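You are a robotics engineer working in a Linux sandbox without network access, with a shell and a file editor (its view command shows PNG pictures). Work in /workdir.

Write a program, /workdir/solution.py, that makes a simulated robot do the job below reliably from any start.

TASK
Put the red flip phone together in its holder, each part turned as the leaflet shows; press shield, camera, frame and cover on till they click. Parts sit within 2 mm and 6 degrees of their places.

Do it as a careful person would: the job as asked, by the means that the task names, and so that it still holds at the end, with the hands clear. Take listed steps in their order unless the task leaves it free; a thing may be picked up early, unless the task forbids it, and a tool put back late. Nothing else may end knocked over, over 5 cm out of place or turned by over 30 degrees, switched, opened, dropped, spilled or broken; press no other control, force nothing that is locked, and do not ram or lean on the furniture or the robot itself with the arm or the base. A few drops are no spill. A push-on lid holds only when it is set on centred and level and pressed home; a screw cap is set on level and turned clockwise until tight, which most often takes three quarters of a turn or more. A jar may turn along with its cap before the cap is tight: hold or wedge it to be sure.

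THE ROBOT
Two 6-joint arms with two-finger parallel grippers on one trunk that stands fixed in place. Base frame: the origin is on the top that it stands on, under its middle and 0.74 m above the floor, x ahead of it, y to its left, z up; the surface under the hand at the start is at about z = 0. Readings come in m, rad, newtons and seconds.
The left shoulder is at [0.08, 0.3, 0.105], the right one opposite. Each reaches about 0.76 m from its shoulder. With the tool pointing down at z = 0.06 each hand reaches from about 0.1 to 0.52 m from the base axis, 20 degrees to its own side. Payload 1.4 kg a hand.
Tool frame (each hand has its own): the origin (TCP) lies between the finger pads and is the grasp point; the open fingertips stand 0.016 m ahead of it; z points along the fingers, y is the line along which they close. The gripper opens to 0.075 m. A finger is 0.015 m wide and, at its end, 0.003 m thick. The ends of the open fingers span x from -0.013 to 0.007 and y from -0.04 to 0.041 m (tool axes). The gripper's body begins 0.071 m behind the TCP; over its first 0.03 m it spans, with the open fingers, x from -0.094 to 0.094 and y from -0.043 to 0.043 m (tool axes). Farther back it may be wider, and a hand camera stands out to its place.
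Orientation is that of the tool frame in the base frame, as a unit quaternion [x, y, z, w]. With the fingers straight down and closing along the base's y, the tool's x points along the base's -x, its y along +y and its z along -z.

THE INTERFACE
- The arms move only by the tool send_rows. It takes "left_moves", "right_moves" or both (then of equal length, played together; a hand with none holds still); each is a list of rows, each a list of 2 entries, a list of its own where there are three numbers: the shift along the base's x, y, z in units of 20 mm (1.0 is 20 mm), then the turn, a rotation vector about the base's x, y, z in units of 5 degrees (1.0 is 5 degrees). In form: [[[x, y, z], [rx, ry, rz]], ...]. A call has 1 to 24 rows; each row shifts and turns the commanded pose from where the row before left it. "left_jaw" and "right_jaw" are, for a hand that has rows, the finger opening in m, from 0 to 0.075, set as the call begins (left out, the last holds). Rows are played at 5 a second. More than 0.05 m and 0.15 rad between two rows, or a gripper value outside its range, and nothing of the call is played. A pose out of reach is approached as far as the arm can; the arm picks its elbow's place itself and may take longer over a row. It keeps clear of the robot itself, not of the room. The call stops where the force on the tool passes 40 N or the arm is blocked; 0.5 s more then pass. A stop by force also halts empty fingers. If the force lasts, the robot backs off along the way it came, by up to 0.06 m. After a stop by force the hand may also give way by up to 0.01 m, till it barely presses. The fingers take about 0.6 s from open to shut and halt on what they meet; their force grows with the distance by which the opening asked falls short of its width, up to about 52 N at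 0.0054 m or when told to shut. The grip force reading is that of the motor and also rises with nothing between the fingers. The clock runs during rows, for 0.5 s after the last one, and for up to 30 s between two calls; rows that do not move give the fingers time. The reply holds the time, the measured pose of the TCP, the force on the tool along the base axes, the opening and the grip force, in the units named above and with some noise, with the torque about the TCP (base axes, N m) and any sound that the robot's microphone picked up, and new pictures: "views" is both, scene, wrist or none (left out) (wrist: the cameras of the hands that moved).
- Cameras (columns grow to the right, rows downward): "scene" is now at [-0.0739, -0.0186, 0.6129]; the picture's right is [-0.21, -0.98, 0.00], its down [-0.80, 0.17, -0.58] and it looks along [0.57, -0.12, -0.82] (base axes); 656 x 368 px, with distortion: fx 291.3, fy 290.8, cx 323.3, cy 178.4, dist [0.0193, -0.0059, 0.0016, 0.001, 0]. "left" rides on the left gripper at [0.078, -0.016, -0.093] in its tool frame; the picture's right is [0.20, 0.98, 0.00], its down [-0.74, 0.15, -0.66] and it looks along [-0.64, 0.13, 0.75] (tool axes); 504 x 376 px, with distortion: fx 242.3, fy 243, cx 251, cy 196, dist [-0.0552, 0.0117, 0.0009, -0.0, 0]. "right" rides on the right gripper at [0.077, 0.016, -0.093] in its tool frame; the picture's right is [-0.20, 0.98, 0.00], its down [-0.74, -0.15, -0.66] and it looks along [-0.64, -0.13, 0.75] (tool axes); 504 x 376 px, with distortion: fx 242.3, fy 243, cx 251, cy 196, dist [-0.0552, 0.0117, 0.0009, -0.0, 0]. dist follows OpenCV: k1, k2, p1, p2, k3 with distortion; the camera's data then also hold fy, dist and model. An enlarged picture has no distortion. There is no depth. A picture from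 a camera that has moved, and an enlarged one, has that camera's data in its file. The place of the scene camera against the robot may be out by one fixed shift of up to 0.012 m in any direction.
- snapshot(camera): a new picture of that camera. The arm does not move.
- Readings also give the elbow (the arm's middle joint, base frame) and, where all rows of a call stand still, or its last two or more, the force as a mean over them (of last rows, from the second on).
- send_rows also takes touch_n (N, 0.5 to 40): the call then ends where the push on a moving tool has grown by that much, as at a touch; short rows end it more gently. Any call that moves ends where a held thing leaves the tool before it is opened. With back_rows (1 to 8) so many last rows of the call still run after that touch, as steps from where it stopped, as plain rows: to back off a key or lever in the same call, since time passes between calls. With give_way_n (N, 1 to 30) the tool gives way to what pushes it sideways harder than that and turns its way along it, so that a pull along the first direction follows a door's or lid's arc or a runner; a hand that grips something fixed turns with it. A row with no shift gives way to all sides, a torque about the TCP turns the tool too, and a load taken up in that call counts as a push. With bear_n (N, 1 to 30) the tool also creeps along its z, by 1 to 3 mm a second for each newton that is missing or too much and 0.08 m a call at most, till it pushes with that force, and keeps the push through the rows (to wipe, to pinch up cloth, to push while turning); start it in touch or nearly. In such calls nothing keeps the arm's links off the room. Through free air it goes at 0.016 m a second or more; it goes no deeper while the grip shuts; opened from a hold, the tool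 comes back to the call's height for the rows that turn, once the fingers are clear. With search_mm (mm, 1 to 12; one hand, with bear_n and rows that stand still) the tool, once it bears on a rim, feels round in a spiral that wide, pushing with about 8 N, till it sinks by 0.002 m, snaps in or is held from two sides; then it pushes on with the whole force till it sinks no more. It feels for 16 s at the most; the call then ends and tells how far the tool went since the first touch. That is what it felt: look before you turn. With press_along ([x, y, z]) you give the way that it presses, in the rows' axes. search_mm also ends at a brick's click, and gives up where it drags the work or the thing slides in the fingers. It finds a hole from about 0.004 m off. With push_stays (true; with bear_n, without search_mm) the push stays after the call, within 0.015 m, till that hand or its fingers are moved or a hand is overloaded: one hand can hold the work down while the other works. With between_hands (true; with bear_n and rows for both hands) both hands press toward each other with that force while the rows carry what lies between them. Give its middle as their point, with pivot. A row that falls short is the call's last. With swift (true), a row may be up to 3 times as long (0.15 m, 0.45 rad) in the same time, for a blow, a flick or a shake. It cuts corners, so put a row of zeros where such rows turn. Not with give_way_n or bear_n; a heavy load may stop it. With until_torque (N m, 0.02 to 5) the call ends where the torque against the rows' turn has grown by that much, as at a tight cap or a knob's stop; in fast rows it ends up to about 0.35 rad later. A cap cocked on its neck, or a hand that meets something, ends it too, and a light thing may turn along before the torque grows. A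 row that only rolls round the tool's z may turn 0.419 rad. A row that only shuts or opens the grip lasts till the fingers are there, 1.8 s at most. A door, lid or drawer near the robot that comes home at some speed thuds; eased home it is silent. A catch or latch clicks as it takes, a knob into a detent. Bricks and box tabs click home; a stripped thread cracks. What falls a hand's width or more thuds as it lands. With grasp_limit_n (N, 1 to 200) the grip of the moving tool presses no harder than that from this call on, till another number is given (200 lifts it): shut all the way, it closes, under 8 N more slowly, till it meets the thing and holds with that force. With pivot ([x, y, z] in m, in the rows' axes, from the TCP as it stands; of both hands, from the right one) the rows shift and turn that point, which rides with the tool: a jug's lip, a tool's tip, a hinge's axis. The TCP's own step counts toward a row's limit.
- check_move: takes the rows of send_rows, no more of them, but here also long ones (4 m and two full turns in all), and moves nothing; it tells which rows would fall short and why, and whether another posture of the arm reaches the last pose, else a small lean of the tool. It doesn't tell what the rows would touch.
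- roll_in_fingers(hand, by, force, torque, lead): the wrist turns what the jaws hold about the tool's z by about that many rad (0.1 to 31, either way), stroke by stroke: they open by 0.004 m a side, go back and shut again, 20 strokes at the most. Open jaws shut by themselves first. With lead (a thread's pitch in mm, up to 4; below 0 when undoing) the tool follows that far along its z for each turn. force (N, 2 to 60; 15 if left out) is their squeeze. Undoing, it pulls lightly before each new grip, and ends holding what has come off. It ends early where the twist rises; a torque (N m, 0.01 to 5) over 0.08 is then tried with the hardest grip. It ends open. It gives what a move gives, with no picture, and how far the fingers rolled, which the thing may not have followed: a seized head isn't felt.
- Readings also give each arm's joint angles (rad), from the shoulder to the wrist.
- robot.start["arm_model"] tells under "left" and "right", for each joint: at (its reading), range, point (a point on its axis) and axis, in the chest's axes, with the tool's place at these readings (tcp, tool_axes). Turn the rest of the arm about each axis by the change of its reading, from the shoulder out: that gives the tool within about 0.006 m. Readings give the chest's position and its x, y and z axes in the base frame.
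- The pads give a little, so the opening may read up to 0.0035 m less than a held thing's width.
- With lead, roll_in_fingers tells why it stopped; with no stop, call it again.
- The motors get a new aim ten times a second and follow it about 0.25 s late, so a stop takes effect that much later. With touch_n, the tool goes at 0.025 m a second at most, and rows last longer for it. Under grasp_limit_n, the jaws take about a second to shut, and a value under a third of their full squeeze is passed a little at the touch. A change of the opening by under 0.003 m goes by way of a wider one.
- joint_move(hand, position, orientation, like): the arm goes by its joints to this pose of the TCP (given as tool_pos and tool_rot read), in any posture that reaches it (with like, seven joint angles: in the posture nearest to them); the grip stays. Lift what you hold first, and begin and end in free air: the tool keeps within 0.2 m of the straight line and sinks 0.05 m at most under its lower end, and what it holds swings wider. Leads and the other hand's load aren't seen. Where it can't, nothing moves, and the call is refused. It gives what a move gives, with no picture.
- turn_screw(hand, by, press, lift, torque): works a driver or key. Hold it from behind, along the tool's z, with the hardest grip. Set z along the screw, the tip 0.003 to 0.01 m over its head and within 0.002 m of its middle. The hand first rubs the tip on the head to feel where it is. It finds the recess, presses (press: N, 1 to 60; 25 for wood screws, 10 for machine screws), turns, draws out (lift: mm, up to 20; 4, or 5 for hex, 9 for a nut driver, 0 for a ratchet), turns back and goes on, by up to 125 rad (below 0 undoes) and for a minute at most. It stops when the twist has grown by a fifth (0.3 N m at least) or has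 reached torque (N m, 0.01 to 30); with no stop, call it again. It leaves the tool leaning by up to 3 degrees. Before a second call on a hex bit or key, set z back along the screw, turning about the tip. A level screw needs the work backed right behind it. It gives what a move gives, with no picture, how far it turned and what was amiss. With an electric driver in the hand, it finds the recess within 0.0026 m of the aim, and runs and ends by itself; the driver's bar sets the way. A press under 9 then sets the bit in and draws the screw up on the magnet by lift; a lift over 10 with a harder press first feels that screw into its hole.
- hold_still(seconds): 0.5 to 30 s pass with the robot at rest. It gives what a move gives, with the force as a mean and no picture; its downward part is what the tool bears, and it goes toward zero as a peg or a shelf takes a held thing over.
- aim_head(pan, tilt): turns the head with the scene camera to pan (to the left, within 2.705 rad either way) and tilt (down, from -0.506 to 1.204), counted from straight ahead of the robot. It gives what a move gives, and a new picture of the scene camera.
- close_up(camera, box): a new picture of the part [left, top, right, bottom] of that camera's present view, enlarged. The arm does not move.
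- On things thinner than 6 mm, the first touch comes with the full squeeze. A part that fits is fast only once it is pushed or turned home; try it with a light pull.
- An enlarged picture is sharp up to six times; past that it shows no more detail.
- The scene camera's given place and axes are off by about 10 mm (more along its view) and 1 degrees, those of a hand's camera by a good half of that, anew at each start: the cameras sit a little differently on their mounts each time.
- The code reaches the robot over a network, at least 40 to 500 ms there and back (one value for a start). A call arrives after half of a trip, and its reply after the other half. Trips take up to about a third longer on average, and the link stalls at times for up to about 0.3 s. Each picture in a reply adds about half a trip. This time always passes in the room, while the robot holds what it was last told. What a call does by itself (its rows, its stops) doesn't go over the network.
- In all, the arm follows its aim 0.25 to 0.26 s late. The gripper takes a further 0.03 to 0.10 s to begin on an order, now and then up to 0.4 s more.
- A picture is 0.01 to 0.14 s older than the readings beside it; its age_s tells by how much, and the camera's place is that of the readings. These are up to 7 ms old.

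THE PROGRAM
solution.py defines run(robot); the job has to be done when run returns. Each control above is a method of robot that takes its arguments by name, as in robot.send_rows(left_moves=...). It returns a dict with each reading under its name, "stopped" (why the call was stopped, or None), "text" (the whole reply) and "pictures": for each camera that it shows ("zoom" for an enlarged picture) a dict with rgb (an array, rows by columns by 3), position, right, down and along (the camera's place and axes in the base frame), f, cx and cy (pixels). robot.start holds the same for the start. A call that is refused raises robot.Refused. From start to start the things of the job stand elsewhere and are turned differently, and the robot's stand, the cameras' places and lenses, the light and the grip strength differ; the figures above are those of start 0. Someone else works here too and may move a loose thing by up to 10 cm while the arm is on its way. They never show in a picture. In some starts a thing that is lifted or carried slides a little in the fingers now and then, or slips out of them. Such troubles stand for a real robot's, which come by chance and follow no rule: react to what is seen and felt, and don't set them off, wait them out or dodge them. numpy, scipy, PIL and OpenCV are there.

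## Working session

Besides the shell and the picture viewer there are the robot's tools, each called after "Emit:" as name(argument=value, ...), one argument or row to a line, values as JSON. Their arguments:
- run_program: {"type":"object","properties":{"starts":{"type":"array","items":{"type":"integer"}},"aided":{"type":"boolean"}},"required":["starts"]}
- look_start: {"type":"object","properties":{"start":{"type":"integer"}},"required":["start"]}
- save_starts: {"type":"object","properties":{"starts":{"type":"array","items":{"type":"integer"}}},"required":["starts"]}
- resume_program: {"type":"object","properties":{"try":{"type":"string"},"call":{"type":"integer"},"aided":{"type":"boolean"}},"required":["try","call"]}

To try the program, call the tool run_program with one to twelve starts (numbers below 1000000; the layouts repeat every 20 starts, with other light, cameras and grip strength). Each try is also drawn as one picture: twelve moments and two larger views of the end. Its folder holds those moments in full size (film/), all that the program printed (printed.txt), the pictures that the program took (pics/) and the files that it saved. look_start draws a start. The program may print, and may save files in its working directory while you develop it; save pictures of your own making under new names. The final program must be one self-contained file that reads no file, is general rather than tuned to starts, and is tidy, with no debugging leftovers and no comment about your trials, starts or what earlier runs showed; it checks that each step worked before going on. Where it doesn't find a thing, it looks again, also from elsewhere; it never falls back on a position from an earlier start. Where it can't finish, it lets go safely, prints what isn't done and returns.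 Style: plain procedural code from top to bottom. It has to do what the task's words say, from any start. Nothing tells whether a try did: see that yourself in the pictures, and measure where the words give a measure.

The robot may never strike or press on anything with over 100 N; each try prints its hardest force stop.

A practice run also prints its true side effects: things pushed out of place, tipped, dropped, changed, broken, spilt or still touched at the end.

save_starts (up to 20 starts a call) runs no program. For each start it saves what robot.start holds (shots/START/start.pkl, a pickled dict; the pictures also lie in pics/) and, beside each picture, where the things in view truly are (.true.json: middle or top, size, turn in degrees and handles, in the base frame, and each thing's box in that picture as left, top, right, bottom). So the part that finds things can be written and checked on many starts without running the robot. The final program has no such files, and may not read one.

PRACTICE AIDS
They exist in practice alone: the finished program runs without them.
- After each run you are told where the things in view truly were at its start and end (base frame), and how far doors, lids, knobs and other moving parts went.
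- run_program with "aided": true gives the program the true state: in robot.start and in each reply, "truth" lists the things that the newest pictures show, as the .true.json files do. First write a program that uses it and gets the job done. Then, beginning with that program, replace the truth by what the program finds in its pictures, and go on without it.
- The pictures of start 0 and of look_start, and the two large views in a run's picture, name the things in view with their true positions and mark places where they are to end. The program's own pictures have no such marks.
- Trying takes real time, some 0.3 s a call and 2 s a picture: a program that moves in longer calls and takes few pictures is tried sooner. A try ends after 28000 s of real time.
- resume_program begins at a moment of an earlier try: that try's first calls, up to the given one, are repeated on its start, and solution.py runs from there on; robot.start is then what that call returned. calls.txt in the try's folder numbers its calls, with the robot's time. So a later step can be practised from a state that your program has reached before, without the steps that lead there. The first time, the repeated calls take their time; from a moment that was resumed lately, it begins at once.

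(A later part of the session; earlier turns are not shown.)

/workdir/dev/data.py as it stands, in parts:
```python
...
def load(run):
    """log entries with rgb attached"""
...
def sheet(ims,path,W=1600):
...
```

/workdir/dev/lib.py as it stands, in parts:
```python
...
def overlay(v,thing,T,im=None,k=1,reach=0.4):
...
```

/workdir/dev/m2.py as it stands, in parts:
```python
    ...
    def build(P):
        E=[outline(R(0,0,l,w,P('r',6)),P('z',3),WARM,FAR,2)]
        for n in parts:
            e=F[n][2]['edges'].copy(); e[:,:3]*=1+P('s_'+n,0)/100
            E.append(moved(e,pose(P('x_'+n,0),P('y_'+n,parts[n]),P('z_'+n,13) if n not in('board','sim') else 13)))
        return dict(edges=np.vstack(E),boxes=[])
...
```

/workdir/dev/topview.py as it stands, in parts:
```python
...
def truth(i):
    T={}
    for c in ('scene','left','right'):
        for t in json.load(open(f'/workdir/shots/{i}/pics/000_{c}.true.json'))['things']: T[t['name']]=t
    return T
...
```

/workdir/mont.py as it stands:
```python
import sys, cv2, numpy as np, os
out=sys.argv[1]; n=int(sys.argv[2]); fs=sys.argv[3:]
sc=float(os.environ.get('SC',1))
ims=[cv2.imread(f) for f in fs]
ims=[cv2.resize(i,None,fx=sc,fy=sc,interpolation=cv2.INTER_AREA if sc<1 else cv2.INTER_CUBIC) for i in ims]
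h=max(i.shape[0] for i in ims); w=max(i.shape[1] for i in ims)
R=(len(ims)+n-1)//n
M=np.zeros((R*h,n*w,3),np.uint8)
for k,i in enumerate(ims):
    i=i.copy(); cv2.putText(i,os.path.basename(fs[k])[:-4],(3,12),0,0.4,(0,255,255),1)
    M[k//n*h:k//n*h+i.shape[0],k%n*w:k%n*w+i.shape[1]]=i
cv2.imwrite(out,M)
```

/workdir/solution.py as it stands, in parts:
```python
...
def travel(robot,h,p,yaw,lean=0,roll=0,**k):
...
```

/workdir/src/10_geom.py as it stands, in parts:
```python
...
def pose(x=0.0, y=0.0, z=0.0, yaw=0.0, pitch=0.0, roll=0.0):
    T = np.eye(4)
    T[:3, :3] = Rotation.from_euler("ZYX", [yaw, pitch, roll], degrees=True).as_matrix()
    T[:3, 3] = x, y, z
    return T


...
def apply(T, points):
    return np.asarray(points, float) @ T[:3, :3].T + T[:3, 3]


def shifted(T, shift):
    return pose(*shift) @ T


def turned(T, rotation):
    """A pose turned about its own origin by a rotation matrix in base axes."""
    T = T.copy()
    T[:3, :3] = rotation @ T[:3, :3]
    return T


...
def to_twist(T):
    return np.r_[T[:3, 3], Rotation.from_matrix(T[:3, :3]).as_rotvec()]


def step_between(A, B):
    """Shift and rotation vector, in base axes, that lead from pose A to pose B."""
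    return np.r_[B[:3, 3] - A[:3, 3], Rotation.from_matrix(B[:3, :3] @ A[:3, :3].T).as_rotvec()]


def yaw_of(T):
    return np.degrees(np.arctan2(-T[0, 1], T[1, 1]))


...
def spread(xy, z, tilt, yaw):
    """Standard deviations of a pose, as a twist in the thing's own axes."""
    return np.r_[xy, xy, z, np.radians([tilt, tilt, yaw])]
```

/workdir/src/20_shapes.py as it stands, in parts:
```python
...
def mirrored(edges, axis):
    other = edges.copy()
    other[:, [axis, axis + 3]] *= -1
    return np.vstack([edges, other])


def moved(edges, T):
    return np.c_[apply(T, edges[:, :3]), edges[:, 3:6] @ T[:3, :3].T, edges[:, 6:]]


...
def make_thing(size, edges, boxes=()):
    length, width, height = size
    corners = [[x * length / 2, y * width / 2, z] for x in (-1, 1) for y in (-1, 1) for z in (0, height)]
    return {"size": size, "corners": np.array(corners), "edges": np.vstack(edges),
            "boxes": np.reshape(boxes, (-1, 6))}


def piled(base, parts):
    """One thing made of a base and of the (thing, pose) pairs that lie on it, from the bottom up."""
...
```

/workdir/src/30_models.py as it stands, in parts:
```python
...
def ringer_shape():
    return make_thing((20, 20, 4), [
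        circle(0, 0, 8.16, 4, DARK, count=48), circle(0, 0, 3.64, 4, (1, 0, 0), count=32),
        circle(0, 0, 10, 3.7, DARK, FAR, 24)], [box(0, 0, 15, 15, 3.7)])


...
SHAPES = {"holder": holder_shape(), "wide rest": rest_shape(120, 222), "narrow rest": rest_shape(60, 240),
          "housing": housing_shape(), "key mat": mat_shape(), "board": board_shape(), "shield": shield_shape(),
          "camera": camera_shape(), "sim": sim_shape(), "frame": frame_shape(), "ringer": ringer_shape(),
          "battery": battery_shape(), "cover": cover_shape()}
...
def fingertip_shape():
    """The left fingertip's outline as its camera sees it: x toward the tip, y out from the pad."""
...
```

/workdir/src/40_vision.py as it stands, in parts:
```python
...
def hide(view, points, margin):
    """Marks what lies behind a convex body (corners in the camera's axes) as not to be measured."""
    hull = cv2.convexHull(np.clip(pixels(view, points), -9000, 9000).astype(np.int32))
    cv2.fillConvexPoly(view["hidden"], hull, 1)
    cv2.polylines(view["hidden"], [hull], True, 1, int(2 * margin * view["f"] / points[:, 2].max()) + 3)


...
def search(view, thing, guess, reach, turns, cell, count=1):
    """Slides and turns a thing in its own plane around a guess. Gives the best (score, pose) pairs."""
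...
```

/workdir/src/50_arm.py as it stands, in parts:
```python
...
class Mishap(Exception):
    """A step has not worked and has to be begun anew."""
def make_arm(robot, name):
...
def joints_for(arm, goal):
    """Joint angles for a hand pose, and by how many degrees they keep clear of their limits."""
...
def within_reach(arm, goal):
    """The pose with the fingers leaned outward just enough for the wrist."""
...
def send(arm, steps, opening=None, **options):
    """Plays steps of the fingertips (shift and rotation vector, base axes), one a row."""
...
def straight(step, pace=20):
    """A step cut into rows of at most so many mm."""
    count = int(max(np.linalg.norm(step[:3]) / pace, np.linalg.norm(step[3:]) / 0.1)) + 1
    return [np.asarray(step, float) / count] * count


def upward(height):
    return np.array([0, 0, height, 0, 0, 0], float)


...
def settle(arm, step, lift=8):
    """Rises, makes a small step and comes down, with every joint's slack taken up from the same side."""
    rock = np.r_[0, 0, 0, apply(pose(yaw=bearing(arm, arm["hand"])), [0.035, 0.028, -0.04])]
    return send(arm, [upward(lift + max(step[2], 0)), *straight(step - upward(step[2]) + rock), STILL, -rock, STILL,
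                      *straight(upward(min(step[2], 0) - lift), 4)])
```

```bash
cd /workdir && cat > src/60_look.py <<'E'
# ---------------------------------------------------------------- looking


def close_up(robot, camera, lens, directions):
    """An enlarged view that takes in these directions (x/z and y/z in the camera's axes)."""
    square = np.minimum(np.sum(directions ** 2, 1, keepdims=True), 2)
    uv = lens["f"] * directions * (1 + lens["dist"][0] * square + lens["dist"][1] * square ** 2)
    size = np.array(lens["rgb"].shape[1::-1])
    low = np.clip(uv.min(0) + [lens["cx"], lens["cy"]], 0, size - 40)
    high = np.clip(uv.max(0) + [lens["cx"], lens["cy"]], low + 40, size)
    return as_view(robot.close_up(camera=camera, box=[int(v) for v in (*low, *high)])["pictures"]["zoom"])


def photograph(arm, points, margin):
    """A hand camera's view of these points and of a margin round them."""
    camera = arm["hand"] @ arm["eye"]
    points = apply(inv(camera), points)
    points = np.vstack([points + [x, y, 0] for x in (-margin, margin) for y in (-margin, margin)])
    view = close_up(arm["robot"], arm["name"], arm["lens"], points[:, :2] / np.maximum(points[:, 2:], 1))
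    return dict(view, camera=camera)


def look(arm, thing, guess, margin):
    """A hand camera's view of a thing, with the fingers masked."""
    view = photograph(arm, apply(guess, thing["corners"]), margin)
    for side in (1, -1):
        for sections in zip(FINGER, FINGER[1:]):
            hull = [[x, side * (arm["opening"] / 2 + y), z]
                    for z, x0, x1, thickness in sections for x in (x0, x1) for y in (0, thickness)]
            hide(view, apply(inv(arm["eye"]), hull), 0.5)
    return view


def level(arm, T):
    """Takes a thing just seen as level, which corrects the hand's skew. Gives the thing's new pose."""
    righting = Rotation.from_rotvec(np.cross(T[:3, 2], [0, 0, 1])).as_matrix()
    relative = inv(arm["hand"]) @ T
    arm["skew"], arm["hand"] = righting @ arm["skew"], turned(arm["hand"], righting)
    return arm["hand"] @ relative


def parking(arm, x=270, y=360, yaw=0):
    return pose(x, arm["side"] * y, 115, arm["side"] * yaw)


def find_fingertips(arm):
    """Measures where the camera truly sits against the open fingertips."""
    nominal = pose(x=-3, pitch=-35) @ pose(yaw=180)
    edges = mirrored(moved(fingertip_shape(), pose(y=37.5)), 1)
    for x, yaw in ((250, -80), (220, -50), (300, -100), (300, 0), (220, 40), (350, -60)):
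        travel(arm, parking(arm, x, 300, yaw), opening=75)
        views, tips = [], []
        for side in (1, -1):
            tip = make_thing((0, 0, 0), [moved(edges[side * edges[:, 1] > 0], pose(y=-37.5 * side))])
            guess = arm["hand"] @ nominal @ pose(y=37.5 * side)
            views.append(photograph(arm, [guess[:3, 3]], 16))
            tips.append(search(views[-1], tip, guess, 14, [0], 0.25)[0][1][:3, 3])
        eye = views[0]["camera"][:3, 3]
        guess = arm["hand"] @ nominal
        shift = eye + (np.mean(tips, 0) - eye) * 75 / np.linalg.norm(tips[0] - tips[1]) - guess[:3, 3]
        T, share, _ = fit(views, make_thing((0, 0, 0), [edges]), shifted(guess, shift), spread(3, 3, 0.05, 1), 1)
        if share > 0.7 and np.linalg.norm(shift) < 25:
            arm["eye"] = nominal @ inv(T) @ views[0]["camera"]
            return
    raise Mishap(f"the {arm['name']} camera does not find its fingertips")


def survey(robot):
    """One sharp view of the whole work place, stitched from enlarged pictures of the scene camera."""
    lens = robot.aim_head(pan=0.0, tilt=1.0)["pictures"]["scene"]
    whole = dict(as_view(lens), image=np.zeros((720, 1900, 3), np.float32), hidden=np.zeros((720, 1900), np.uint8),
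                 f=1100.0, centre=np.array([950.0, 290.0]))
    for left in (0, 633, 1266):
        for top in (0, 358):
            corners = np.array([[left + u, top + v] for u in (-3, 637) for v in (-3, 365)])
            tile = close_up(robot, "scene", lens, (corners - whole["centre"]) / whole["f"])
            scale = whole["f"] / tile["f"]
            warp = np.c_[scale * np.eye(2), whole["centre"] - scale * tile["centre"]]
            cv2.warpAffine(tile["image"], warp, (1900, 720), whole["image"], cv2.INTER_LINEAR, cv2.BORDER_TRANSPARENT)
    return whole


E
cat > dev/rec.py <<'E'


# ======== development only
import pickle, time, traceback
np.set_printoptions(precision=2,suppress=True,linewidth=200)
LOG=[]; TAG=['']; FITS=[]; NZ=[0]
class Rec:
    def __init__(s,r): s.r=r; s.start=r.start; s.Refused=r.Refused; s.last=r.start; s.truth={t['name']:t for t in r.start.get('truth',[])}
    def __getattr__(s,name):
        def f(**k):
            r=getattr(s.r,name)(**k)
            if 'left_tool_pos' in r: s.last=r
            for t in r.get('truth',[]): s.truth[t['name']]=t
            d={a:b for a,b in r.items() if a!='pictures'}
            if 'zoom' in r.get('pictures',{}): r['pictures']['zoom']['n']=NZ[0]; NZ[0]+=1
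            d['pictures']={c:{a:b for a,b in p.items() if a!='rgb'} for c,p in r.get('pictures',{}).items()}
            d['call']=name; d['args']=k; d['tag']=TAG[0]; LOG.append(d)
            ex=[l for l in r['text'].split('\n') if not l.startswith(('left_','right_','chest','head','clock','pictures')) and 'joints allow' not in l and 'of its own' not in l]
            if ex and name!='check_move': print('   !',len(LOG),name,ex)
            return r
        return f
_as_view=as_view
def as_view(p): return dict(_as_view(p),n=p.get('n',-1))
_fit=fit
def fit(views,thing,guess,deviation,reach=2.0):
    r=_fit(views,thing,guess,deviation,reach)
    FITS.append(dict(call=len(LOG),tag=TAG[0],views=[dict(n=v['n'],camera=v['camera'],hidden=cv2.imencode('.png',v['hidden'])[1]) for v in views],thing=thing,guess=guess,dev=deviation,reach=reach,T=r[0],share=r[1],info=r[2]))
    return r
def six(T):
    t=to_twist(T) if np.ndim(T)==2 else T
    return '[%.2f %.2f %.2f | %.2f %.2f %.2f]'%(*t[:3],*np.degrees(t[3:]))
def save(): pickle.dump(LOG,open('log.pkl','wb')); pickle.dump(FITS,open('fits.pkl','wb'))
E
cat > dev/e7.py <<'E'
def run(robot):
    robot=Rec(robot)
    try:
        w=survey(robot); cv2.imwrite('survey.png',w['image'][:,:,::-1]); pickle.dump({k:v for k,v in w.items() if k not in('image','hidden')},open('survey.pkl','wb'))
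        for n in ('left','right'):
            arm=make_arm(robot,n); e0=arm['eye']; k=len(FITS)
            find_fingertips(arm); print(n,six(e0@inv(arm['eye'])),[round(f['share'],2) for f in FITS[k:]])
    except Exception: traceback.print_exc()
    save()
E
cat > build.sh <<'E'
#!/bin/sh
# ./build.sh [dev files...]  -> solution.py
cd /workdir; cat src/*.py "$@" > solution.py; python3 -m py_compile solution.py
E
chmod +x build.sh; ./build.sh dev/rec.py dev/e7.py; python3 - <<'E'
exec(open('/workdir/solution.py').read())
import pickle
class R: start=pickle.load(open('/workdir/shots/0/start.pkl','rb'))
for n in ('left','right'):
    a=make_arm(R,n); print(six(a['hand']),a['eye'][:3,3],joints_for(a,a['hand']),joints_for(a,parking(a,250,300,-80)),six(within_reach(a,pose(400,-a['side']*80,50))))
print(np.abs(TIPS@pose(x=-3, pitch=-35) @ pose(yaw=180)-pose(3,0,16)@pose(pitch=145)@pose(yaw=180)).max())
E
```

```text
[399.93 296.40 114.30 | -0.34 -0.46 0.34] [-77.05 -16.4  109.62] (array([0.01, 0.43, 1.27, 1.43, 1.56, 0.01]), np.float64(6.160758955069599)) (array([ 0.22, -0.27,  2.03,  1.38,  1.57, -1.18]), np.float64(9.06442279877949)) [400.00 -80.00 50.00 | -8.94 -8.00 0.00]
[399.53 -296.60 114.70 | 0.34 -0.46 -0.34] [-77.45  15.69 108.93] (array([0.01, 0.43, 1.27, 1.43, 1.56, 0.01]), np.float64(6.085353767554165)) (array([ 0.22, -0.27,  2.03,  1.38,  1.57, -1.18]), np.float64(9.055514427597226)) [400.00 80.00 50.00 | 8.94 -8.00 0.00]
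2.220446049250313e-16
```

Emit:
run_program(
  starts=[0,1],
)

```text
start 0: the program ran to its end; ended at 18 s after 15 calls; force stops 0; side effects: none; picture: runs/011_start0/film.png
truly, at the start (base frame, m): flip phone housing middle [0.221, 0.077, 0.007], turned 175.0 degrees; key mat middle [0.397, 0.161, 0.015], turned -99.0 degrees; circuit board middle [0.41, 0.24, 0.015], turned -99.0 degrees; sim card middle [0.376, -0.192, 0.013], turned -89.0 degrees; ringer middle [0.377, -0.242, 0.015], turned -89.0 degrees; flat battery middle [0.378, -0.301, 0.016], turned -89.0 degrees; shield can middle [0.374, -0.099, 0.014], turned -89.0 degrees; camera module middle [0.375, -0.147, 0.016], turned -89.0 degrees; middle frame middle [0.123, -0.116, 0.005], turned 134.0 degrees; battery cover middle [0.423, 0.323, 0.015], turned -99.0 degrees; wide parts rest middle [0.41, 0.24, 0.007], turned -99.0 degrees; narrow parts rest middle [0.376, -0.203, 0.007], turned -89.0 degrees; case hood middle [0.41, 0.565, 0.04], turned -90.0 degrees; leaflet middle [0.621, 0.039, 0.133], turned -89.0 degrees; board rest middle [0.46, 0.675, 0.007], turned -90.0 degrees
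truly, at the end (base frame, m): flip phone housing middle [0.221, 0.077, 0.007], turned 175.0 degrees; key mat middle [0.397, 0.161, 0.015], turned -99.0 degrees; circuit board middle [0.41, 0.24, 0.015], turned -99.0 degrees; sim card middle [0.376, -0.192, 0.013], turned -89.0 degrees; ringer middle [0.377, -0.242, 0.015], turned -89.0 degrees; flat battery middle [0.378, -0.301, 0.016], turned -89.0 degrees; shield can middle [0.374, -0.099, 0.014], turned -89.0 degrees; camera module middle [0.375, -0.147, 0.016], turned -89.0 degrees; middle frame middle [0.123, -0.116, 0.005], turned 134.0 degrees; battery cover middle [0.423, 0.323, 0.015], turned -99.0 degrees; narrow parts rest middle [0.376, -0.203, 0.007], turned -89.0 degrees; wide parts rest middle [0.41, 0.24, 0.007], turned -99.0 degrees; case hood middle [0.41, 0.565, 0.04], turned -90.0 degrees; contact plate middle [0.35, 0.685, 0.007], turned -90.0 degrees; usb board middle [0.46, 0.675, 0.02], turned -90.0 degrees; leaflet middle [0.621, 0.039, 0.133], turned -89.0 degrees
[ WARN:0@8.383] global loadsave.cpp:1063 imwrite_ Unsupported depth image for selected encoder is fallbacked to CV_8U.
left [-6.38 1.02 0.90 | -0.15 0.00 0.22] [np.float64(0.8)]
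right [-11.39 -8.60 6.36 | -0.91 0.00 1.30] [np.float64(0.82)]

start 1: the program ran to its end; ended at 17 s after 15 calls; force stops 0; side effects: none; picture: runs/011_start1/film.png
truly, at the start (base frame, m): flip phone housing middle [0.225, 0.014, 0.007], turned 30.0 degrees; key mat middle [0.322, 0.178, 0.015], turned -63.0 degrees; circuit board middle [0.285, 0.25, 0.015], turned -63.0 degrees; sim card middle [0.405, -0.15, 0.013], turned -101.0 degrees; ringer middle [0.395, -0.199, 0.015], turned -101.0 degrees; flat battery middle [0.385, -0.257, 0.016], turned -101.0 degrees; shield can middle [0.422, -0.059, 0.014], turned -101.0 degrees; camera module middle [0.413, -0.106, 0.016], turned -101.0 degrees; middle frame middle [0.175, -0.183, 0.005], turned 122.0 degrees; battery cover middle [0.246, 0.324, 0.015], turned -63.0 degrees; wide parts rest middle [0.285, 0.25, 0.007], turned -63.0 degrees; narrow parts rest middle [0.403, -0.161, 0.007], turned -101.0 degrees; case hood middle [0.41, 0.565, 0.04], turned -90.0 degrees; leaflet middle [0.616, -0.029, 0.133], turned -92.0 degrees; board rest middle [0.46, 0.675, 0.007], turned -90.0 degrees; contact plate middle [0.35, 0.685, 0.007], turned -90.0 degrees
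truly, at the end (base frame, m): flip phone housing middle [0.225, 0.014, 0.007], turned 30.0 degrees; key mat middle [0.322, 0.178, 0.015], turned -63.0 degrees; circuit board middle [0.285, 0.25, 0.015], turned -63.0 degrees; sim card middle [0.405, -0.15, 0.013], turned -101.0 degrees; ringer middle [0.395, -0.199, 0.015], turned -101.0 degrees; flat battery middle [0.385, -0.257, 0.016], turned -101.0 degrees; shield can middle [0.422, -0.059, 0.014], turned -101.0 degrees; camera module middle [0.413, -0.106, 0.016], turned -101.0 degrees; middle frame middle [0.175, -0.183, 0.005], turned 122.0 degrees; battery cover middle [0.246, 0.324, 0.015], turned -63.0 degrees; wide parts rest middle [0.285, 0.25, 0.007], turned -63.0 degrees; narrow parts rest middle [0.403, -0.161, 0.007], turned -101.0 degrees; case hood middle [0.41, 0.565, 0.04], turned -90.0 degrees; contact plate middle [0.35, 0.685, 0.007], turned -90.0 degrees; board rest middle [0.46, 0.675, 0.007], turned -90.0 degrees; leaflet middle [0.616, -0.029, 0.133], turned -92.0 degrees
[ WARN:0@8.353] global loadsave.cpp:1063 imwrite_ Unsupported depth image for selected encoder is fallbacked to CV_8U.
left [-7.79 4.67 6.81 | -0.16 -0.00 0.23] [np.float64(0.8)]
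right [1.29 -1.12 4.73 | 0.31 -0.00 -0.44] [np.float64(0.8)]
```

```bash
cd /workdir && SC=0.5 python3 mont.py tmp/a.png 1 runs/011_start1/survey.png && cat > dev/lay.py <<'E'
import json,numpy as np
for i in range(20):
    T={}
    for c in ('scene','left','right'):
        for t in json.load(open(f'/workdir/shots/{i}/pics/000_{c}.true.json'))['things']: T[t['name']]=t
    f=lambda n:'%4d %4d %4d'%(T[n]['centre'][0]*1000,T[n]['centre'][1]*1000,(T[n]['yaw']+270)%360-180) if n in T else ' '*14
    print('%2d'%i,'hous',f('flip phone housing'),'| frame',f('middle frame'),'| wide',f('wide parts rest'),'| narrow',f('narrow parts rest'),'| leaf',f('leaflet'))
E
python3 dev/lay.py
```

```text
 0 hous  221   77  -95 | frame  123 -116 -136 | wide  410  240   -9 | narrow  376 -203    1 | leaf  621   39    1
 1 hous  225   14  120 | frame  175 -183 -148 | wide  285  250   27 | narrow  403 -161  -11 | leaf  616  -29   -2
 2 hous  188 -167  169 | frame  236 -424  156 | wide  270  161  -28 | narrow  365 -275    0 | leaf  518   -4    2
 3 hous  189  -69  169 | frame  335 -169   23 | wide  402  211  -14 | narrow  465 -225    0 | leaf  624  -23   -1
 4 hous  223   -1   99 | frame  246 -309  112 | wide  376  277   18 | narrow  433 -160  -16 | leaf  616    0   -2
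 5 hous  201   73   -2 | frame  273 -260  179 | wide  364  210   -4 | narrow  402 -231    1 | leaf  568    1    1
 6 hous  146   69 -149 | frame  276  -74  -94 | wide  338  278    8 | narrow  384 -125    5 | leaf  569   59   -2
 7 hous  229   44  127 | frame  307 -210  -17 | wide  310  270    3 | narrow  446 -232   -8 | leaf  626   81   -1
 8 hous  224   -7   62 | frame  258 -230  153 | wide  269  269  -33 | narrow  405 -137  -20 | leaf  615  110    1
 9 hous  228  -77   18 | frame  249 -214  -14 | wide  332  217   26 | narrow  432 -250  -10 | leaf  617  -47    0
10 hous  192 -162  124 | frame  393 -355 -158 | wide  262  239   27 | narrow  364 -164    7 | leaf  529   30    0
11 hous  283  -91   76 | frame  294 -299  158 | wide  285  235   22 | narrow  456 -192    7 | leaf  629   30    0
12 hous  245  123   80 | frame  252 -299   92 | wide  411  233  -10 | narrow  463 -186    1 | leaf  612   37   -1
13 hous  288 -138   20 | frame  214   41  -72 | wide  296  266    6 | narrow  425 -202    0 | leaf  622   16    1
14 hous  285  -26  -91 | frame  276 -203 -167 | wide  334  288   36 | narrow  440 -146    7 | leaf  614   68    2
15 hous  297 -131 -170 | frame  188   12   30 | wide  381  309  -11 | narrow  466 -110    1 | leaf  616  143    2
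16 hous  465 -303 -176 | frame  206  -39  -69 | wide  259  287   21 | narrow  388 -115   -5 | leaf  579   80    0
17 hous  192   85   56 | frame  280  -61  -30 | wide  425  287    5 | narrow  454 -120   -2 | leaf  622   95   -1
18 hous  196  -33  123 | frame  294 -236   69 | wide  309  283   26 | narrow  413 -107    3 | leaf  569   39    0
19 hous  265 -316  166 | frame  228 -189  -86 | wide  247  169   18 | narrow  414 -267    0 | leaf  571  -58    1
```

View /workdir/tmp/a.png

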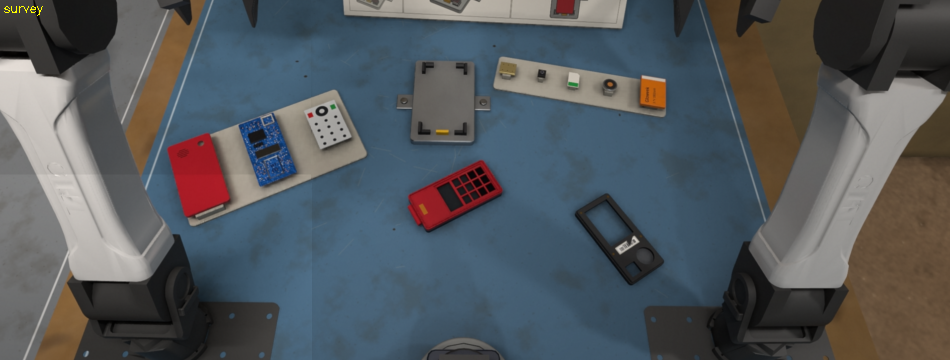

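```bash
cd /workdir && cat >> src/60_look.py <<'E'
def spot(view, thing, height):
    """The likeliest (score, pose) pairs for a thing in the survey, the best first."""
    longest = max(thing["size"])
    cell = np.clip(longest / 45, 0.9, 3)
    turns = np.arange(0, 360, np.clip(round(300 / longest), 2, 10))
    found = [hit for y in (-375, -225, -75, 75, 225, 375)
             for hit in search(view, thing, pose(300, y, height), (240, 78), turns, cell)]
    return sorted(found, key=lambda hit: -hit[0])


def laden(rest, parts):
    return piled(SHAPES[rest], [(SHAPES[name], pose(0, RESTS[rest][name], REST_HEIGHT)) for name in parts])


E
cat > dev/lib.py.new <<'E'
E
rm dev/lib.py.new; sed -i "s/^for f in ('10_geom'.*/for f in sorted(glob.glob('\/workdir\/src\/*.py')): exec(open(f).read())/" dev/lib.py
cat >> dev/lib.py <<'E'

def load_survey(run):
    v=pickle.load(open(run+'/survey.pkl','rb')); v['image']=cv2.imread(run+'/survey.png')[:,:,::-1].astype(np.float32); v['hidden']=np.zeros(v['image'].shape[:2],np.uint8); return v
def six(T):
    t=to_twist(T) if np.ndim(T)==2 else T
    return '[%.2f %.2f %.2f | %.2f %.2f %.2f]'%(*t[:3],*np.degrees(t[3:]))
def rundir(run): return run if '/' in str(run) else sorted(glob.glob('/workdir/runs/%s*'%(('%03d_'%int(run)) if str(run).isdigit() else run)))[0]
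def fits(run):
    run=rundir(run); F=pickle.load(open(run+'/fits.pkl','rb'))
    fs=sorted(glob.glob(run+'/pics/*zoom.png'),key=lambda f:int(os.path.basename(f).split('_')[0]))
    for f in F:
        for v in f['views']: v['file']=fs[v['n']]
    return F
def fviews(f):
    out=[]
    for v in f['views']:
        j=json.load(open(v['file'][:-3]+'json')); j['rgb']=cv2.imread(v['file'])[:,:,::-1]
        out.append(dict(as_view(j),camera=v['camera'],hidden=cv2.imdecode(v['hidden'],0)))
    return out
def fshow(fl,k=1,W=1600,path='/workdir/tmp/a.png'):
    ims=[]
    for f in fl:
        for v in fviews(f):
            im=overlay(v,f['thing'],f['T'],k=k); cv2.putText(im,'%d %s %.2f'%(f['call'],f['tag'],f['share']),(3,12),0,0.45,(255,255,0)); ims.append(im)
    sheet(ims,path,W)
E
cd dev; cat > v.py <<'E'
from lib import *
import time
for r in sorted(glob.glob('/workdir/runs/011*')):
    v=load_survey(r)
    for n in list(SHAPES):
        t=time.time(); th=laden(n,RESTS[n]) if n in RESTS else SHAPES[n]
        h=spot(v,th,13 if any(n in p for p in RESTS.values()) else 0)
        print('%-12s'%n,' '.join('%.2f (%d %d %d)'%(s,T[0,3],T[1,3],yaw_of(T)) for s,T in h[:3]),'%.1fs'%(time.time()-t))
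E
python3 v.py
```

```text
holder       0.70 (372 21 -1) 0.41 (429 312 174) 0.40 (423 186 -102) 2.6s
wide rest    0.61 (414 237 -8) 0.26 (447 408 168) 0.26 (390 90 178) 3.9s
narrow rest  0.67 (378 -222 0) 0.32 (444 231 -12) 0.31 (375 -150 -4) 3.4s
housing      0.59 (219 75 -96) 0.43 (436 325 -12) 0.40 (118 -124 45) 2.5s
key mat      0.79 (402 156 -10) 0.39 (401 143 -10) 0.32 (376 -239 -90) 1.7s
board        0.68 (417 238 -12) 0.35 (413 372 180) 0.32 (366 -346 -90) 1.9s
shield       0.68 (376 -112 0) 0.51 (368 -330 89) 0.48 (436 239 80) 1.6s
camera       0.71 (376 -162 89) 0.51 (426 153 80) 0.51 (426 152 50) 1.4s
sim          0.76 (375 -208 0) 0.49 (429 144 80) 0.48 (453 217 -10) 1.5s
frame        0.73 (116 -124 -138) 0.47 (415 234 -9) 0.47 (222 75 87) 2.0s
ringer       0.97 (425 152 50) 0.96 (425 152 50) 0.96 (377 -261 40) 1.3s
battery      0.94 (378 -322 0) 0.60 (215 39 174) 0.54 (360 -111 180) 1.8s
cover        0.77 (431 320 -9) 0.70 (217 77 84) 0.60 (113 -122 -138) 1.6s
holder       0.74 (384 42 0) 0.44 (270 327 -152) 0.34 (336 207 -154) 2.5s
wide rest    0.63 (300 264 28) 0.29 (288 300 -154) 0.28 (495 -102 78) 3.8s
narrow rest  0.73 (411 -147 -12) 0.71 (411 -150 -12) 0.31 (474 435 -90) 3.4s
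housing      0.61 (236 23 117) 0.42 (269 349 27) 0.40 (182 -168 33) 2.4s
key mat      0.71 (338 192 25) 0.31 (405 -163 -100) 0.30 (317 304 -64) 1.5s
board        0.68 (302 267 27) 0.37 (284 299 -149) 0.32 (264 32 29) 1.8s
shield       0.60 (434 -46 170) 0.48 (381 -247 80) 0.46 (316 280 119) 1.5s
camera       0.68 (423 -93 80) 0.52 (358 204 70) 0.44 (437 20 180) 0.9s
sim          0.73 (413 -138 -10) 0.46 (253 20 119) 0.46 (343 273 29) 1.0s
frame        0.76 (182 -168 -149) 0.50 (238 25 -57) 0.43 (269 349 -153) 1.5s
ringer       0.96 (357 203 50) 0.95 (403 -186 40) 0.50 (413 -92 70) 0.9s
battery      0.93 (391 -242 -12) 0.60 (218 52 -149) 0.59 (238 -5 -59) 1.2s
cover        0.76 (264 344 27) 0.69 (236 20 -59) 0.60 (177 -166 -149) 1.0s
```

```bash
cd /workdir && sed -i 's/circle(0, 0, 3.64, 4, (1, 0, 0), count=32)/circle(0, 0, 3.64, 4, (1, 0, -1), count=32)/' src/30_models.py && cat >> src/60_look.py <<'E'
def sight(arm, thing, guess, turns, held=None):
    """Seeks a thing whose pose is only roughly known. Gives its pose and the share of edges that agree."""
    view = look(arm, thing, guess, 35, held)
    cell = np.clip(max(thing["size"]) / 60, 0.6, 1.8)
    hits = [search(view, thing, shifted(guess, (0, 0, z)), 45, turns, cell)[0] for z in (-21, -14, -7, 0, 7, 14)]
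    fits = [fit([view], thing, T, spread(10, 10, 4, 5), 2.3 * cell) for _, T in hits]
    return max(fits, key=lambda result: result[1])[:2]


def track(arm, thing, guess, held=None, deviation=spread(5, 5, 1, 2)):
    """Measures a thing's pose that is known to a few mm. Gives it and the share of edges that agree."""
    view = look(arm, thing, guess, 9 if max(thing["size"]) < 110 else 2, held)
    cell = np.clip(max(thing["size"]) / 80, 0.4, 1.2)
    starts = [guess, search(view, thing, guess, 10, [-2, 0, 2], cell)[0][1]]
    return max((fit([view], thing, T, deviation, 2.5 * cell) for T in starts), key=lambda result: result[1])[:2]


E
python3 - <<'E'
p='/workdir/src/60_look.py'; s=open(p).read()
s=s.replace('''def look(arm, thing, guess, margin):
    """A hand camera's view of a thing, with the fingers masked."""
    view = photograph(arm, apply(guess, thing["corners"]), margin)
''','''def look(arm, thing, guess, margin, held=None):
    """A hand camera's view of a thing, with the fingers and the corners of what they hold masked."""
    view = photograph(arm, apply(guess, thing["corners"]), margin)
    if held is not None:
        hide(view, apply(inv(arm["eye"]), held), 0.8)
''')
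open(p,'w').write(s)
E
cat > dev/e8.py <<'E'
def run(robot):
    robot=Rec(robot)
    try:
        w=survey(robot); th=SHAPES['holder']; H=spot(w,th,0)[0][1]
        arm=make_arm(robot,'left'); e0=arm['eye']; find_fingertips(arm); print(six(e0@inv(arm['eye'])))
        travel(arm,H@pose(10,0,55),opening=12); TAG[0]='sight'
        H,s=sight(arm,th,H,range(-8,9,2)); print('sight',six(H),s); H=level(arm,H)
        for lean in (0,-8,8,16):
            G=pose(0,0,10,-35,-lean); print('lean',lean,joints_for(arm,H@G)[1])
            if joints_for(arm,H@G)[1]<2: continue
            for z in (12,3,3):
                TAG[0]='l%d'%lean
                settle(arm,step_between(arm['hand'],shifted(H@G,(0,0,z)))); H,s=track(arm,th,H); H=level(arm,H)
                print(z,six(step_between(H@G,arm['hand'])),'%.2f'%s,arm['force'])
            for k in range(3):
                send(arm,straight(upward(-5),3)+[STILL]*2); H,s=track(arm,th,H); H=level(arm,H)
                print('  down',six(step_between(H@G,arm['hand'])),'%.2f'%s,arm['force'],'read z %.1f'%arm['hand'][2,3])
            send(arm,straight(upward(30)))
        send(arm,[STILL]*8); TAG[0]='zoom'
        for m in (80,30,2,-15,-25):
            T,s,_=fit([look(arm,th,H,m) if m>0 else photograph(arm,[H[:3,3]],70+m)],th,H if m!=80 else track(arm,th,H)[0],spread(5,5,2,2),2); H=T; print(m,six(inv(arm['hand'])@T),'%.2f'%s)
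    except Exception: traceback.print_exc()
    save()
E
./build.sh dev/rec.py dev/e8.py
```

```text
(no output)
```

Emit:
run_program(
  starts=[10],
  aided=true,
)

```text
start 10: the program ran to its end; ended at 76 s after 72 calls; force stops 0; side effects: none; picture: runs/012_start10/film.png
truly, at the start (base frame, m): flip phone housing middle [0.192, -0.162, 0.007], turned 34.0 degrees; key mat middle [0.298, 0.168, 0.015], turned -63.0 degrees; circuit board middle [0.262, 0.239, 0.015], turned -63.0 degrees; sim card middle [0.362, -0.153, 0.013], turned -83.0 degrees; ringer middle [0.369, -0.202, 0.015], turned -83.0 degrees; flat battery middle [0.376, -0.261, 0.016], turned -83.0 degrees; shield can middle [0.351, -0.061, 0.014], turned -83.0 degrees; middle frame middle [0.393, -0.355, 0.005], turned 112.0 degrees; battery cover middle [0.223, 0.314, 0.015], turned -63.0 degrees; narrow parts rest middle [0.364, -0.164, 0.007], turned -83.0 degrees; wide parts rest middle [0.262, 0.239, 0.007], turned -63.0 degrees; case hood middle [0.31, 0.565, 0.04], turned -90.0 degrees; leaflet middle [0.529, 0.03, 0.133], turned -90.0 degrees; usb board middle [0.36, 0.675, 0.02], turned -90.0 degrees; board rest middle [0.36, 0.675, 0.007], turned -90.0 degrees; contact plate middle [0.25, 0.685, 0.007], turned -90.0 degrees
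truly, at the end (base frame, m): flip phone housing middle [0.192, -0.162, 0.007], turned 34.0 degrees; key mat middle [0.298, 0.168, 0.015], turned -63.0 degrees; circuit board middle [0.262, 0.239, 0.015], turned -63.0 degrees; sim card middle [0.362, -0.153, 0.013], turned -83.0 degrees; ringer middle [0.369, -0.202, 0.015], turned -83.0 degrees; flat battery middle [0.376, -0.261, 0.016], turned -83.0 degrees; shield can middle [0.351, -0.061, 0.014], turned -83.0 degrees; middle frame middle [0.393, -0.355, 0.005], turned 112.0 degrees; battery cover middle [0.223, 0.314, 0.015], turned -63.0 degrees; narrow parts rest middle [0.364, -0.164, 0.007], turned -83.0 degrees; wide parts rest middle [0.262, 0.239, 0.007], turned -63.0 degrees; leaflet middle [0.529, 0.03, 0.133], turned -90.0 degrees
[-4.04 0.40 -0.27 | 0.25 0.00 -0.36]
sight [269.93 16.22 2.21 | -3.25 0.40 0.72] 0.8274647887323944
lean 0 30.409988585777583
12 [-0.17 5.51 14.27 | -0.33 -0.76 0.06] 0.67 [-0.2 -0.2  2. ]
3 [1.42 0.11 1.87 | 0.10 -0.53 -0.04] 0.72 [-1.2  1.4  4.4]
3 [-0.88 1.03 1.88 | 0.10 0.45 0.16] 0.73 [ 2.3 -2.7  3.8]
  down [-1.00 1.77 2.46 | -0.77 0.85 0.16] 0.69 [ 2.9 -2.7 12.7] read z 12.6
  down [-1.01 1.76 2.36 | -1.03 0.75 0.12] 0.67 [ 2.5 -2.4 20.4] read z 11.6
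  down [-1.01 1.74 2.37 | -0.95 0.84 0.14] 0.69 [ 1.3 -1.  27.4] read z 9.8
lean -8 19.33170961623245
12 [-1.72 1.01 13.85 | 0.71 -0.78 -0.23] 0.71 [0.8 0.8 2.9]
3 [-1.64 1.04 3.72 | 0.15 0.17 0.46] 0.73 [-0.1  1.   4.1]
3 [-0.25 0.47 3.35 | 3.24 1.77 -0.08] 0.69 [ 3.8 -2.6  6.5]
  down [-0.30 0.45 3.19 | 3.10 2.08 0.21] 0.68 [ 5.4 -3.7 14.8] read z 12.1
  down [-0.31 0.46 3.12 | 3.03 2.04 0.23] 0.68 [ 4.2 -3.3 20.6] read z 10.5
  down [-0.31 0.46 3.12 | 2.94 2.06 0.22] 0.67 [ 5.1 -3.2 26.9] read z 9.3
lean 8 44.81038554924153
12 [-4.76 5.53 9.27 | -1.00 -1.28 -0.25] 0.93 [ 0.6 -0.4  2. ]
3 [-0.27 -0.37 3.15 | -0.22 0.05 -0.10] 0.90 [-0.2  0.2  1.8]
3 [-0.07 0.31 3.18 | 0.03 -0.10 0.20] 0.88 [-0.5 -0.3  1.7]
  down [0.24 0.54 1.94 | -0.21 0.04 0.38] 0.90 [ 2.2 -1.9 12.9] read z 14.6
  down [0.25 0.61 1.96 | -0.37 -0.04 0.41] 0.89 [ 0.6 -0.8 21.3] read z 13.6
  down [0.26 0.59 1.93 | -0.60 -0.24 0.41] 0.90 [ 0.6  0.4 27.3] read z 11.3
lean 16 50.089525361960916
12 [-3.96 4.99 11.66 | 1.74 -0.90 0.02] 0.71 [-0.4  0.   3.1]
3 [-0.95 1.44 2.20 | 0.11 1.68 0.22] 0.95 [-0.4 -1.6  7.8]
3 [0.30 0.10 2.20 | -0.16 0.10 -0.13] 0.96 [ 1.2 -1.2  8.9]
  down [0.29 0.08 2.19 | -0.33 -0.04 -0.13] 0.96 [-0.4  0.7 18.5] read z 16.4
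  down [0.29 0.10 2.20 | -0.62 -0.28 -0.14] 0.95 [-2.3  2.3 26.6] read z 13.7
  down [0.31 0.12 2.19 | -0.76 -0.40 -0.14] 0.94 [-2.9  4.4 31.6] read z 10.4
80 [-8.91 0.86 -24.96 | 5.83 16.75 34.69] 0.66
30 [-9.13 1.14 -25.22 | 5.48 16.96 35.04] 0.46
2 [-9.14 1.20 -25.18 | 5.51 16.93 35.06] 0.46
-15 [-9.22 1.21 -24.98 | 4.92 16.83 34.91] 0.35
-25 [-9.57 0.01 -22.12 | 3.31 17.87 34.61] 0.36
```

```bash
cd /workdir; cat runs/012*/printed.txt
```

```text
[-4.04 0.40 -0.27 | 0.25 0.00 -0.36]
sight [269.93 16.22 2.21 | -3.25 0.40 0.72] 0.8274647887323944
lean 0 30.409988585777583
12 [-0.17 5.51 14.27 | -0.33 -0.76 0.06] 0.67 [-0.2 -0.2  2. ]
3 [1.42 0.11 1.87 | 0.10 -0.53 -0.04] 0.72 [-1.2  1.4  4.4]
3 [-0.88 1.03 1.88 | 0.10 0.45 0.16] 0.73 [ 2.3 -2.7  3.8]
  down [-1.00 1.77 2.46 | -0.77 0.85 0.16] 0.69 [ 2.9 -2.7 12.7] read z 12.6
  down [-1.01 1.76 2.36 | -1.03 0.75 0.12] 0.67 [ 2.5 -2.4 20.4] read z 11.6
  down [-1.01 1.74 2.37 | -0.95 0.84 0.14] 0.69 [ 1.3 -1.  27.4] read z 9.8
lean -8 19.33170961623245
12 [-1.72 1.01 13.85 | 0.71 -0.78 -0.23] 0.71 [0.8 0.8 2.9]
3 [-1.64 1.04 3.72 | 0.15 0.17 0.46] 0.73 [-0.1  1.   4.1]
3 [-0.25 0.47 3.35 | 3.24 1.77 -0.08] 0.69 [ 3.8 -2.6  6.5]
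  down [-0.30 0.45 3.19 | 3.10 2.08 0.21] 0.68 [ 5.4 -3.7 14.8] read z 12.1
  down [-0.31 0.46 3.12 | 3.03 2.04 0.23] 0.68 [ 4.2 -3.3 20.6] read z 10.5
  down [-0.31 0.46 3.12 | 2.94 2.06 0.22] 0.67 [ 5.1 -3.2 26.9] read z 9.3
lean 8 44.81038554924153
12 [-4.76 5.53 9.27 | -1.00 -1.28 -0.25] 0.93 [ 0.6 -0.4  2. ]
3 [-0.27 -0.37 3.15 | -0.22 0.05 -0.10] 0.90 [-0.2  0.2  1.8]
3 [-0.07 0.31 3.18 | 0.03 -0.10 0.20] 0.88 [-0.5 -0.3  1.7]
  down [0.24 0.54 1.94 | -0.21 0.04 0.38] 0.90 [ 2.2 -1.9 12.9] read z 14.6
  down [0.25 0.61 1.96 | -0.37 -0.04 0.41] 0.89 [ 0.6 -0.8 21.3] read z 13.6
  down [0.26 0.59 1.93 | -0.60 -0.24 0.41] 0.90 [ 0.6  0.4 27.3] read z 11.3
lean 16 50.089525361960916
12 [-3.96 4.99 11.66 | 1.74 -0.90 0.02] 0.71 [-0.4  0.   3.1]
3 [-0.95 1.44 2.20 | 0.11 1.68 0.22] 0.95 [-0.4 -1.6  7.8]
3 [0.30 0.10 2.20 | -0.16 0.10 -0.13] 0.96 [ 1.2 -1.2  8.9]
  down [0.29 0.08 2.19 | -0.33 -0.04 -0.13] 0.96 [-0.4  0.7 18.5] read z 16.4
  down [0.29 0.10 2.20 | -0.62 -0.28 -0.14] 0.95 [-2.3  2.3 26.6] read z 13.7
  down [0.31 0.12 2.19 | -0.76 -0.40 -0.14] 0.94 [-2.9  4.4 31.6] read z 10.4
80 [-8.91 0.86 -24.96 | 5.83 16.75 34.69] 0.66
30 [-9.13 1.14 -25.22 | 5.48 16.96 35.04] 0.46
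2 [-9.14 1.20 -25.18 | 5.51 16.93 35.06] 0.46
-15 [-9.22 1.21 -24.98 | 4.92 16.83 34.91] 0.35
-25 [-9.57 0.01 -22.12 | 3.31 17.87 34.61] 0.36
```

```bash
cd /workdir/dev && cat > v.py <<'E'
from lib import *
F=fits(12)
best={}
for f in F:
    if f['call'] not in best or f['share']>best[f['call']]['share']: best[f['call']]=f
B=list(best.values()); print([(f['call'],round(float(f['share']),2)) for f in B])
fshow([B[5],B[17],B[-4],B[-3]],k=1.4,W=1500)
E
python3 v.py
```

```text
[(11, 0.8), (13, 0.83), (15, 0.67), (17, 0.72), (19, 0.73), (21, 0.69), (23, 0.67), (25, 0.69), (28, 0.71), (30, 0.73), (32, 0.69), (34, 0.68), (36, 0.68), (38, 0.67), (41, 0.93), (43, 0.9), (45, 0.88), (47, 0.9), (49, 0.89), (51, 0.9), (54, 0.71), (56, 0.95), (58, 0.96), (60, 0.96), (62, 0.95), (64, 0.94), (68, 0.66), (69, 0.46), (70, 0.46), (71, 0.35), (72, 0.36)]
```

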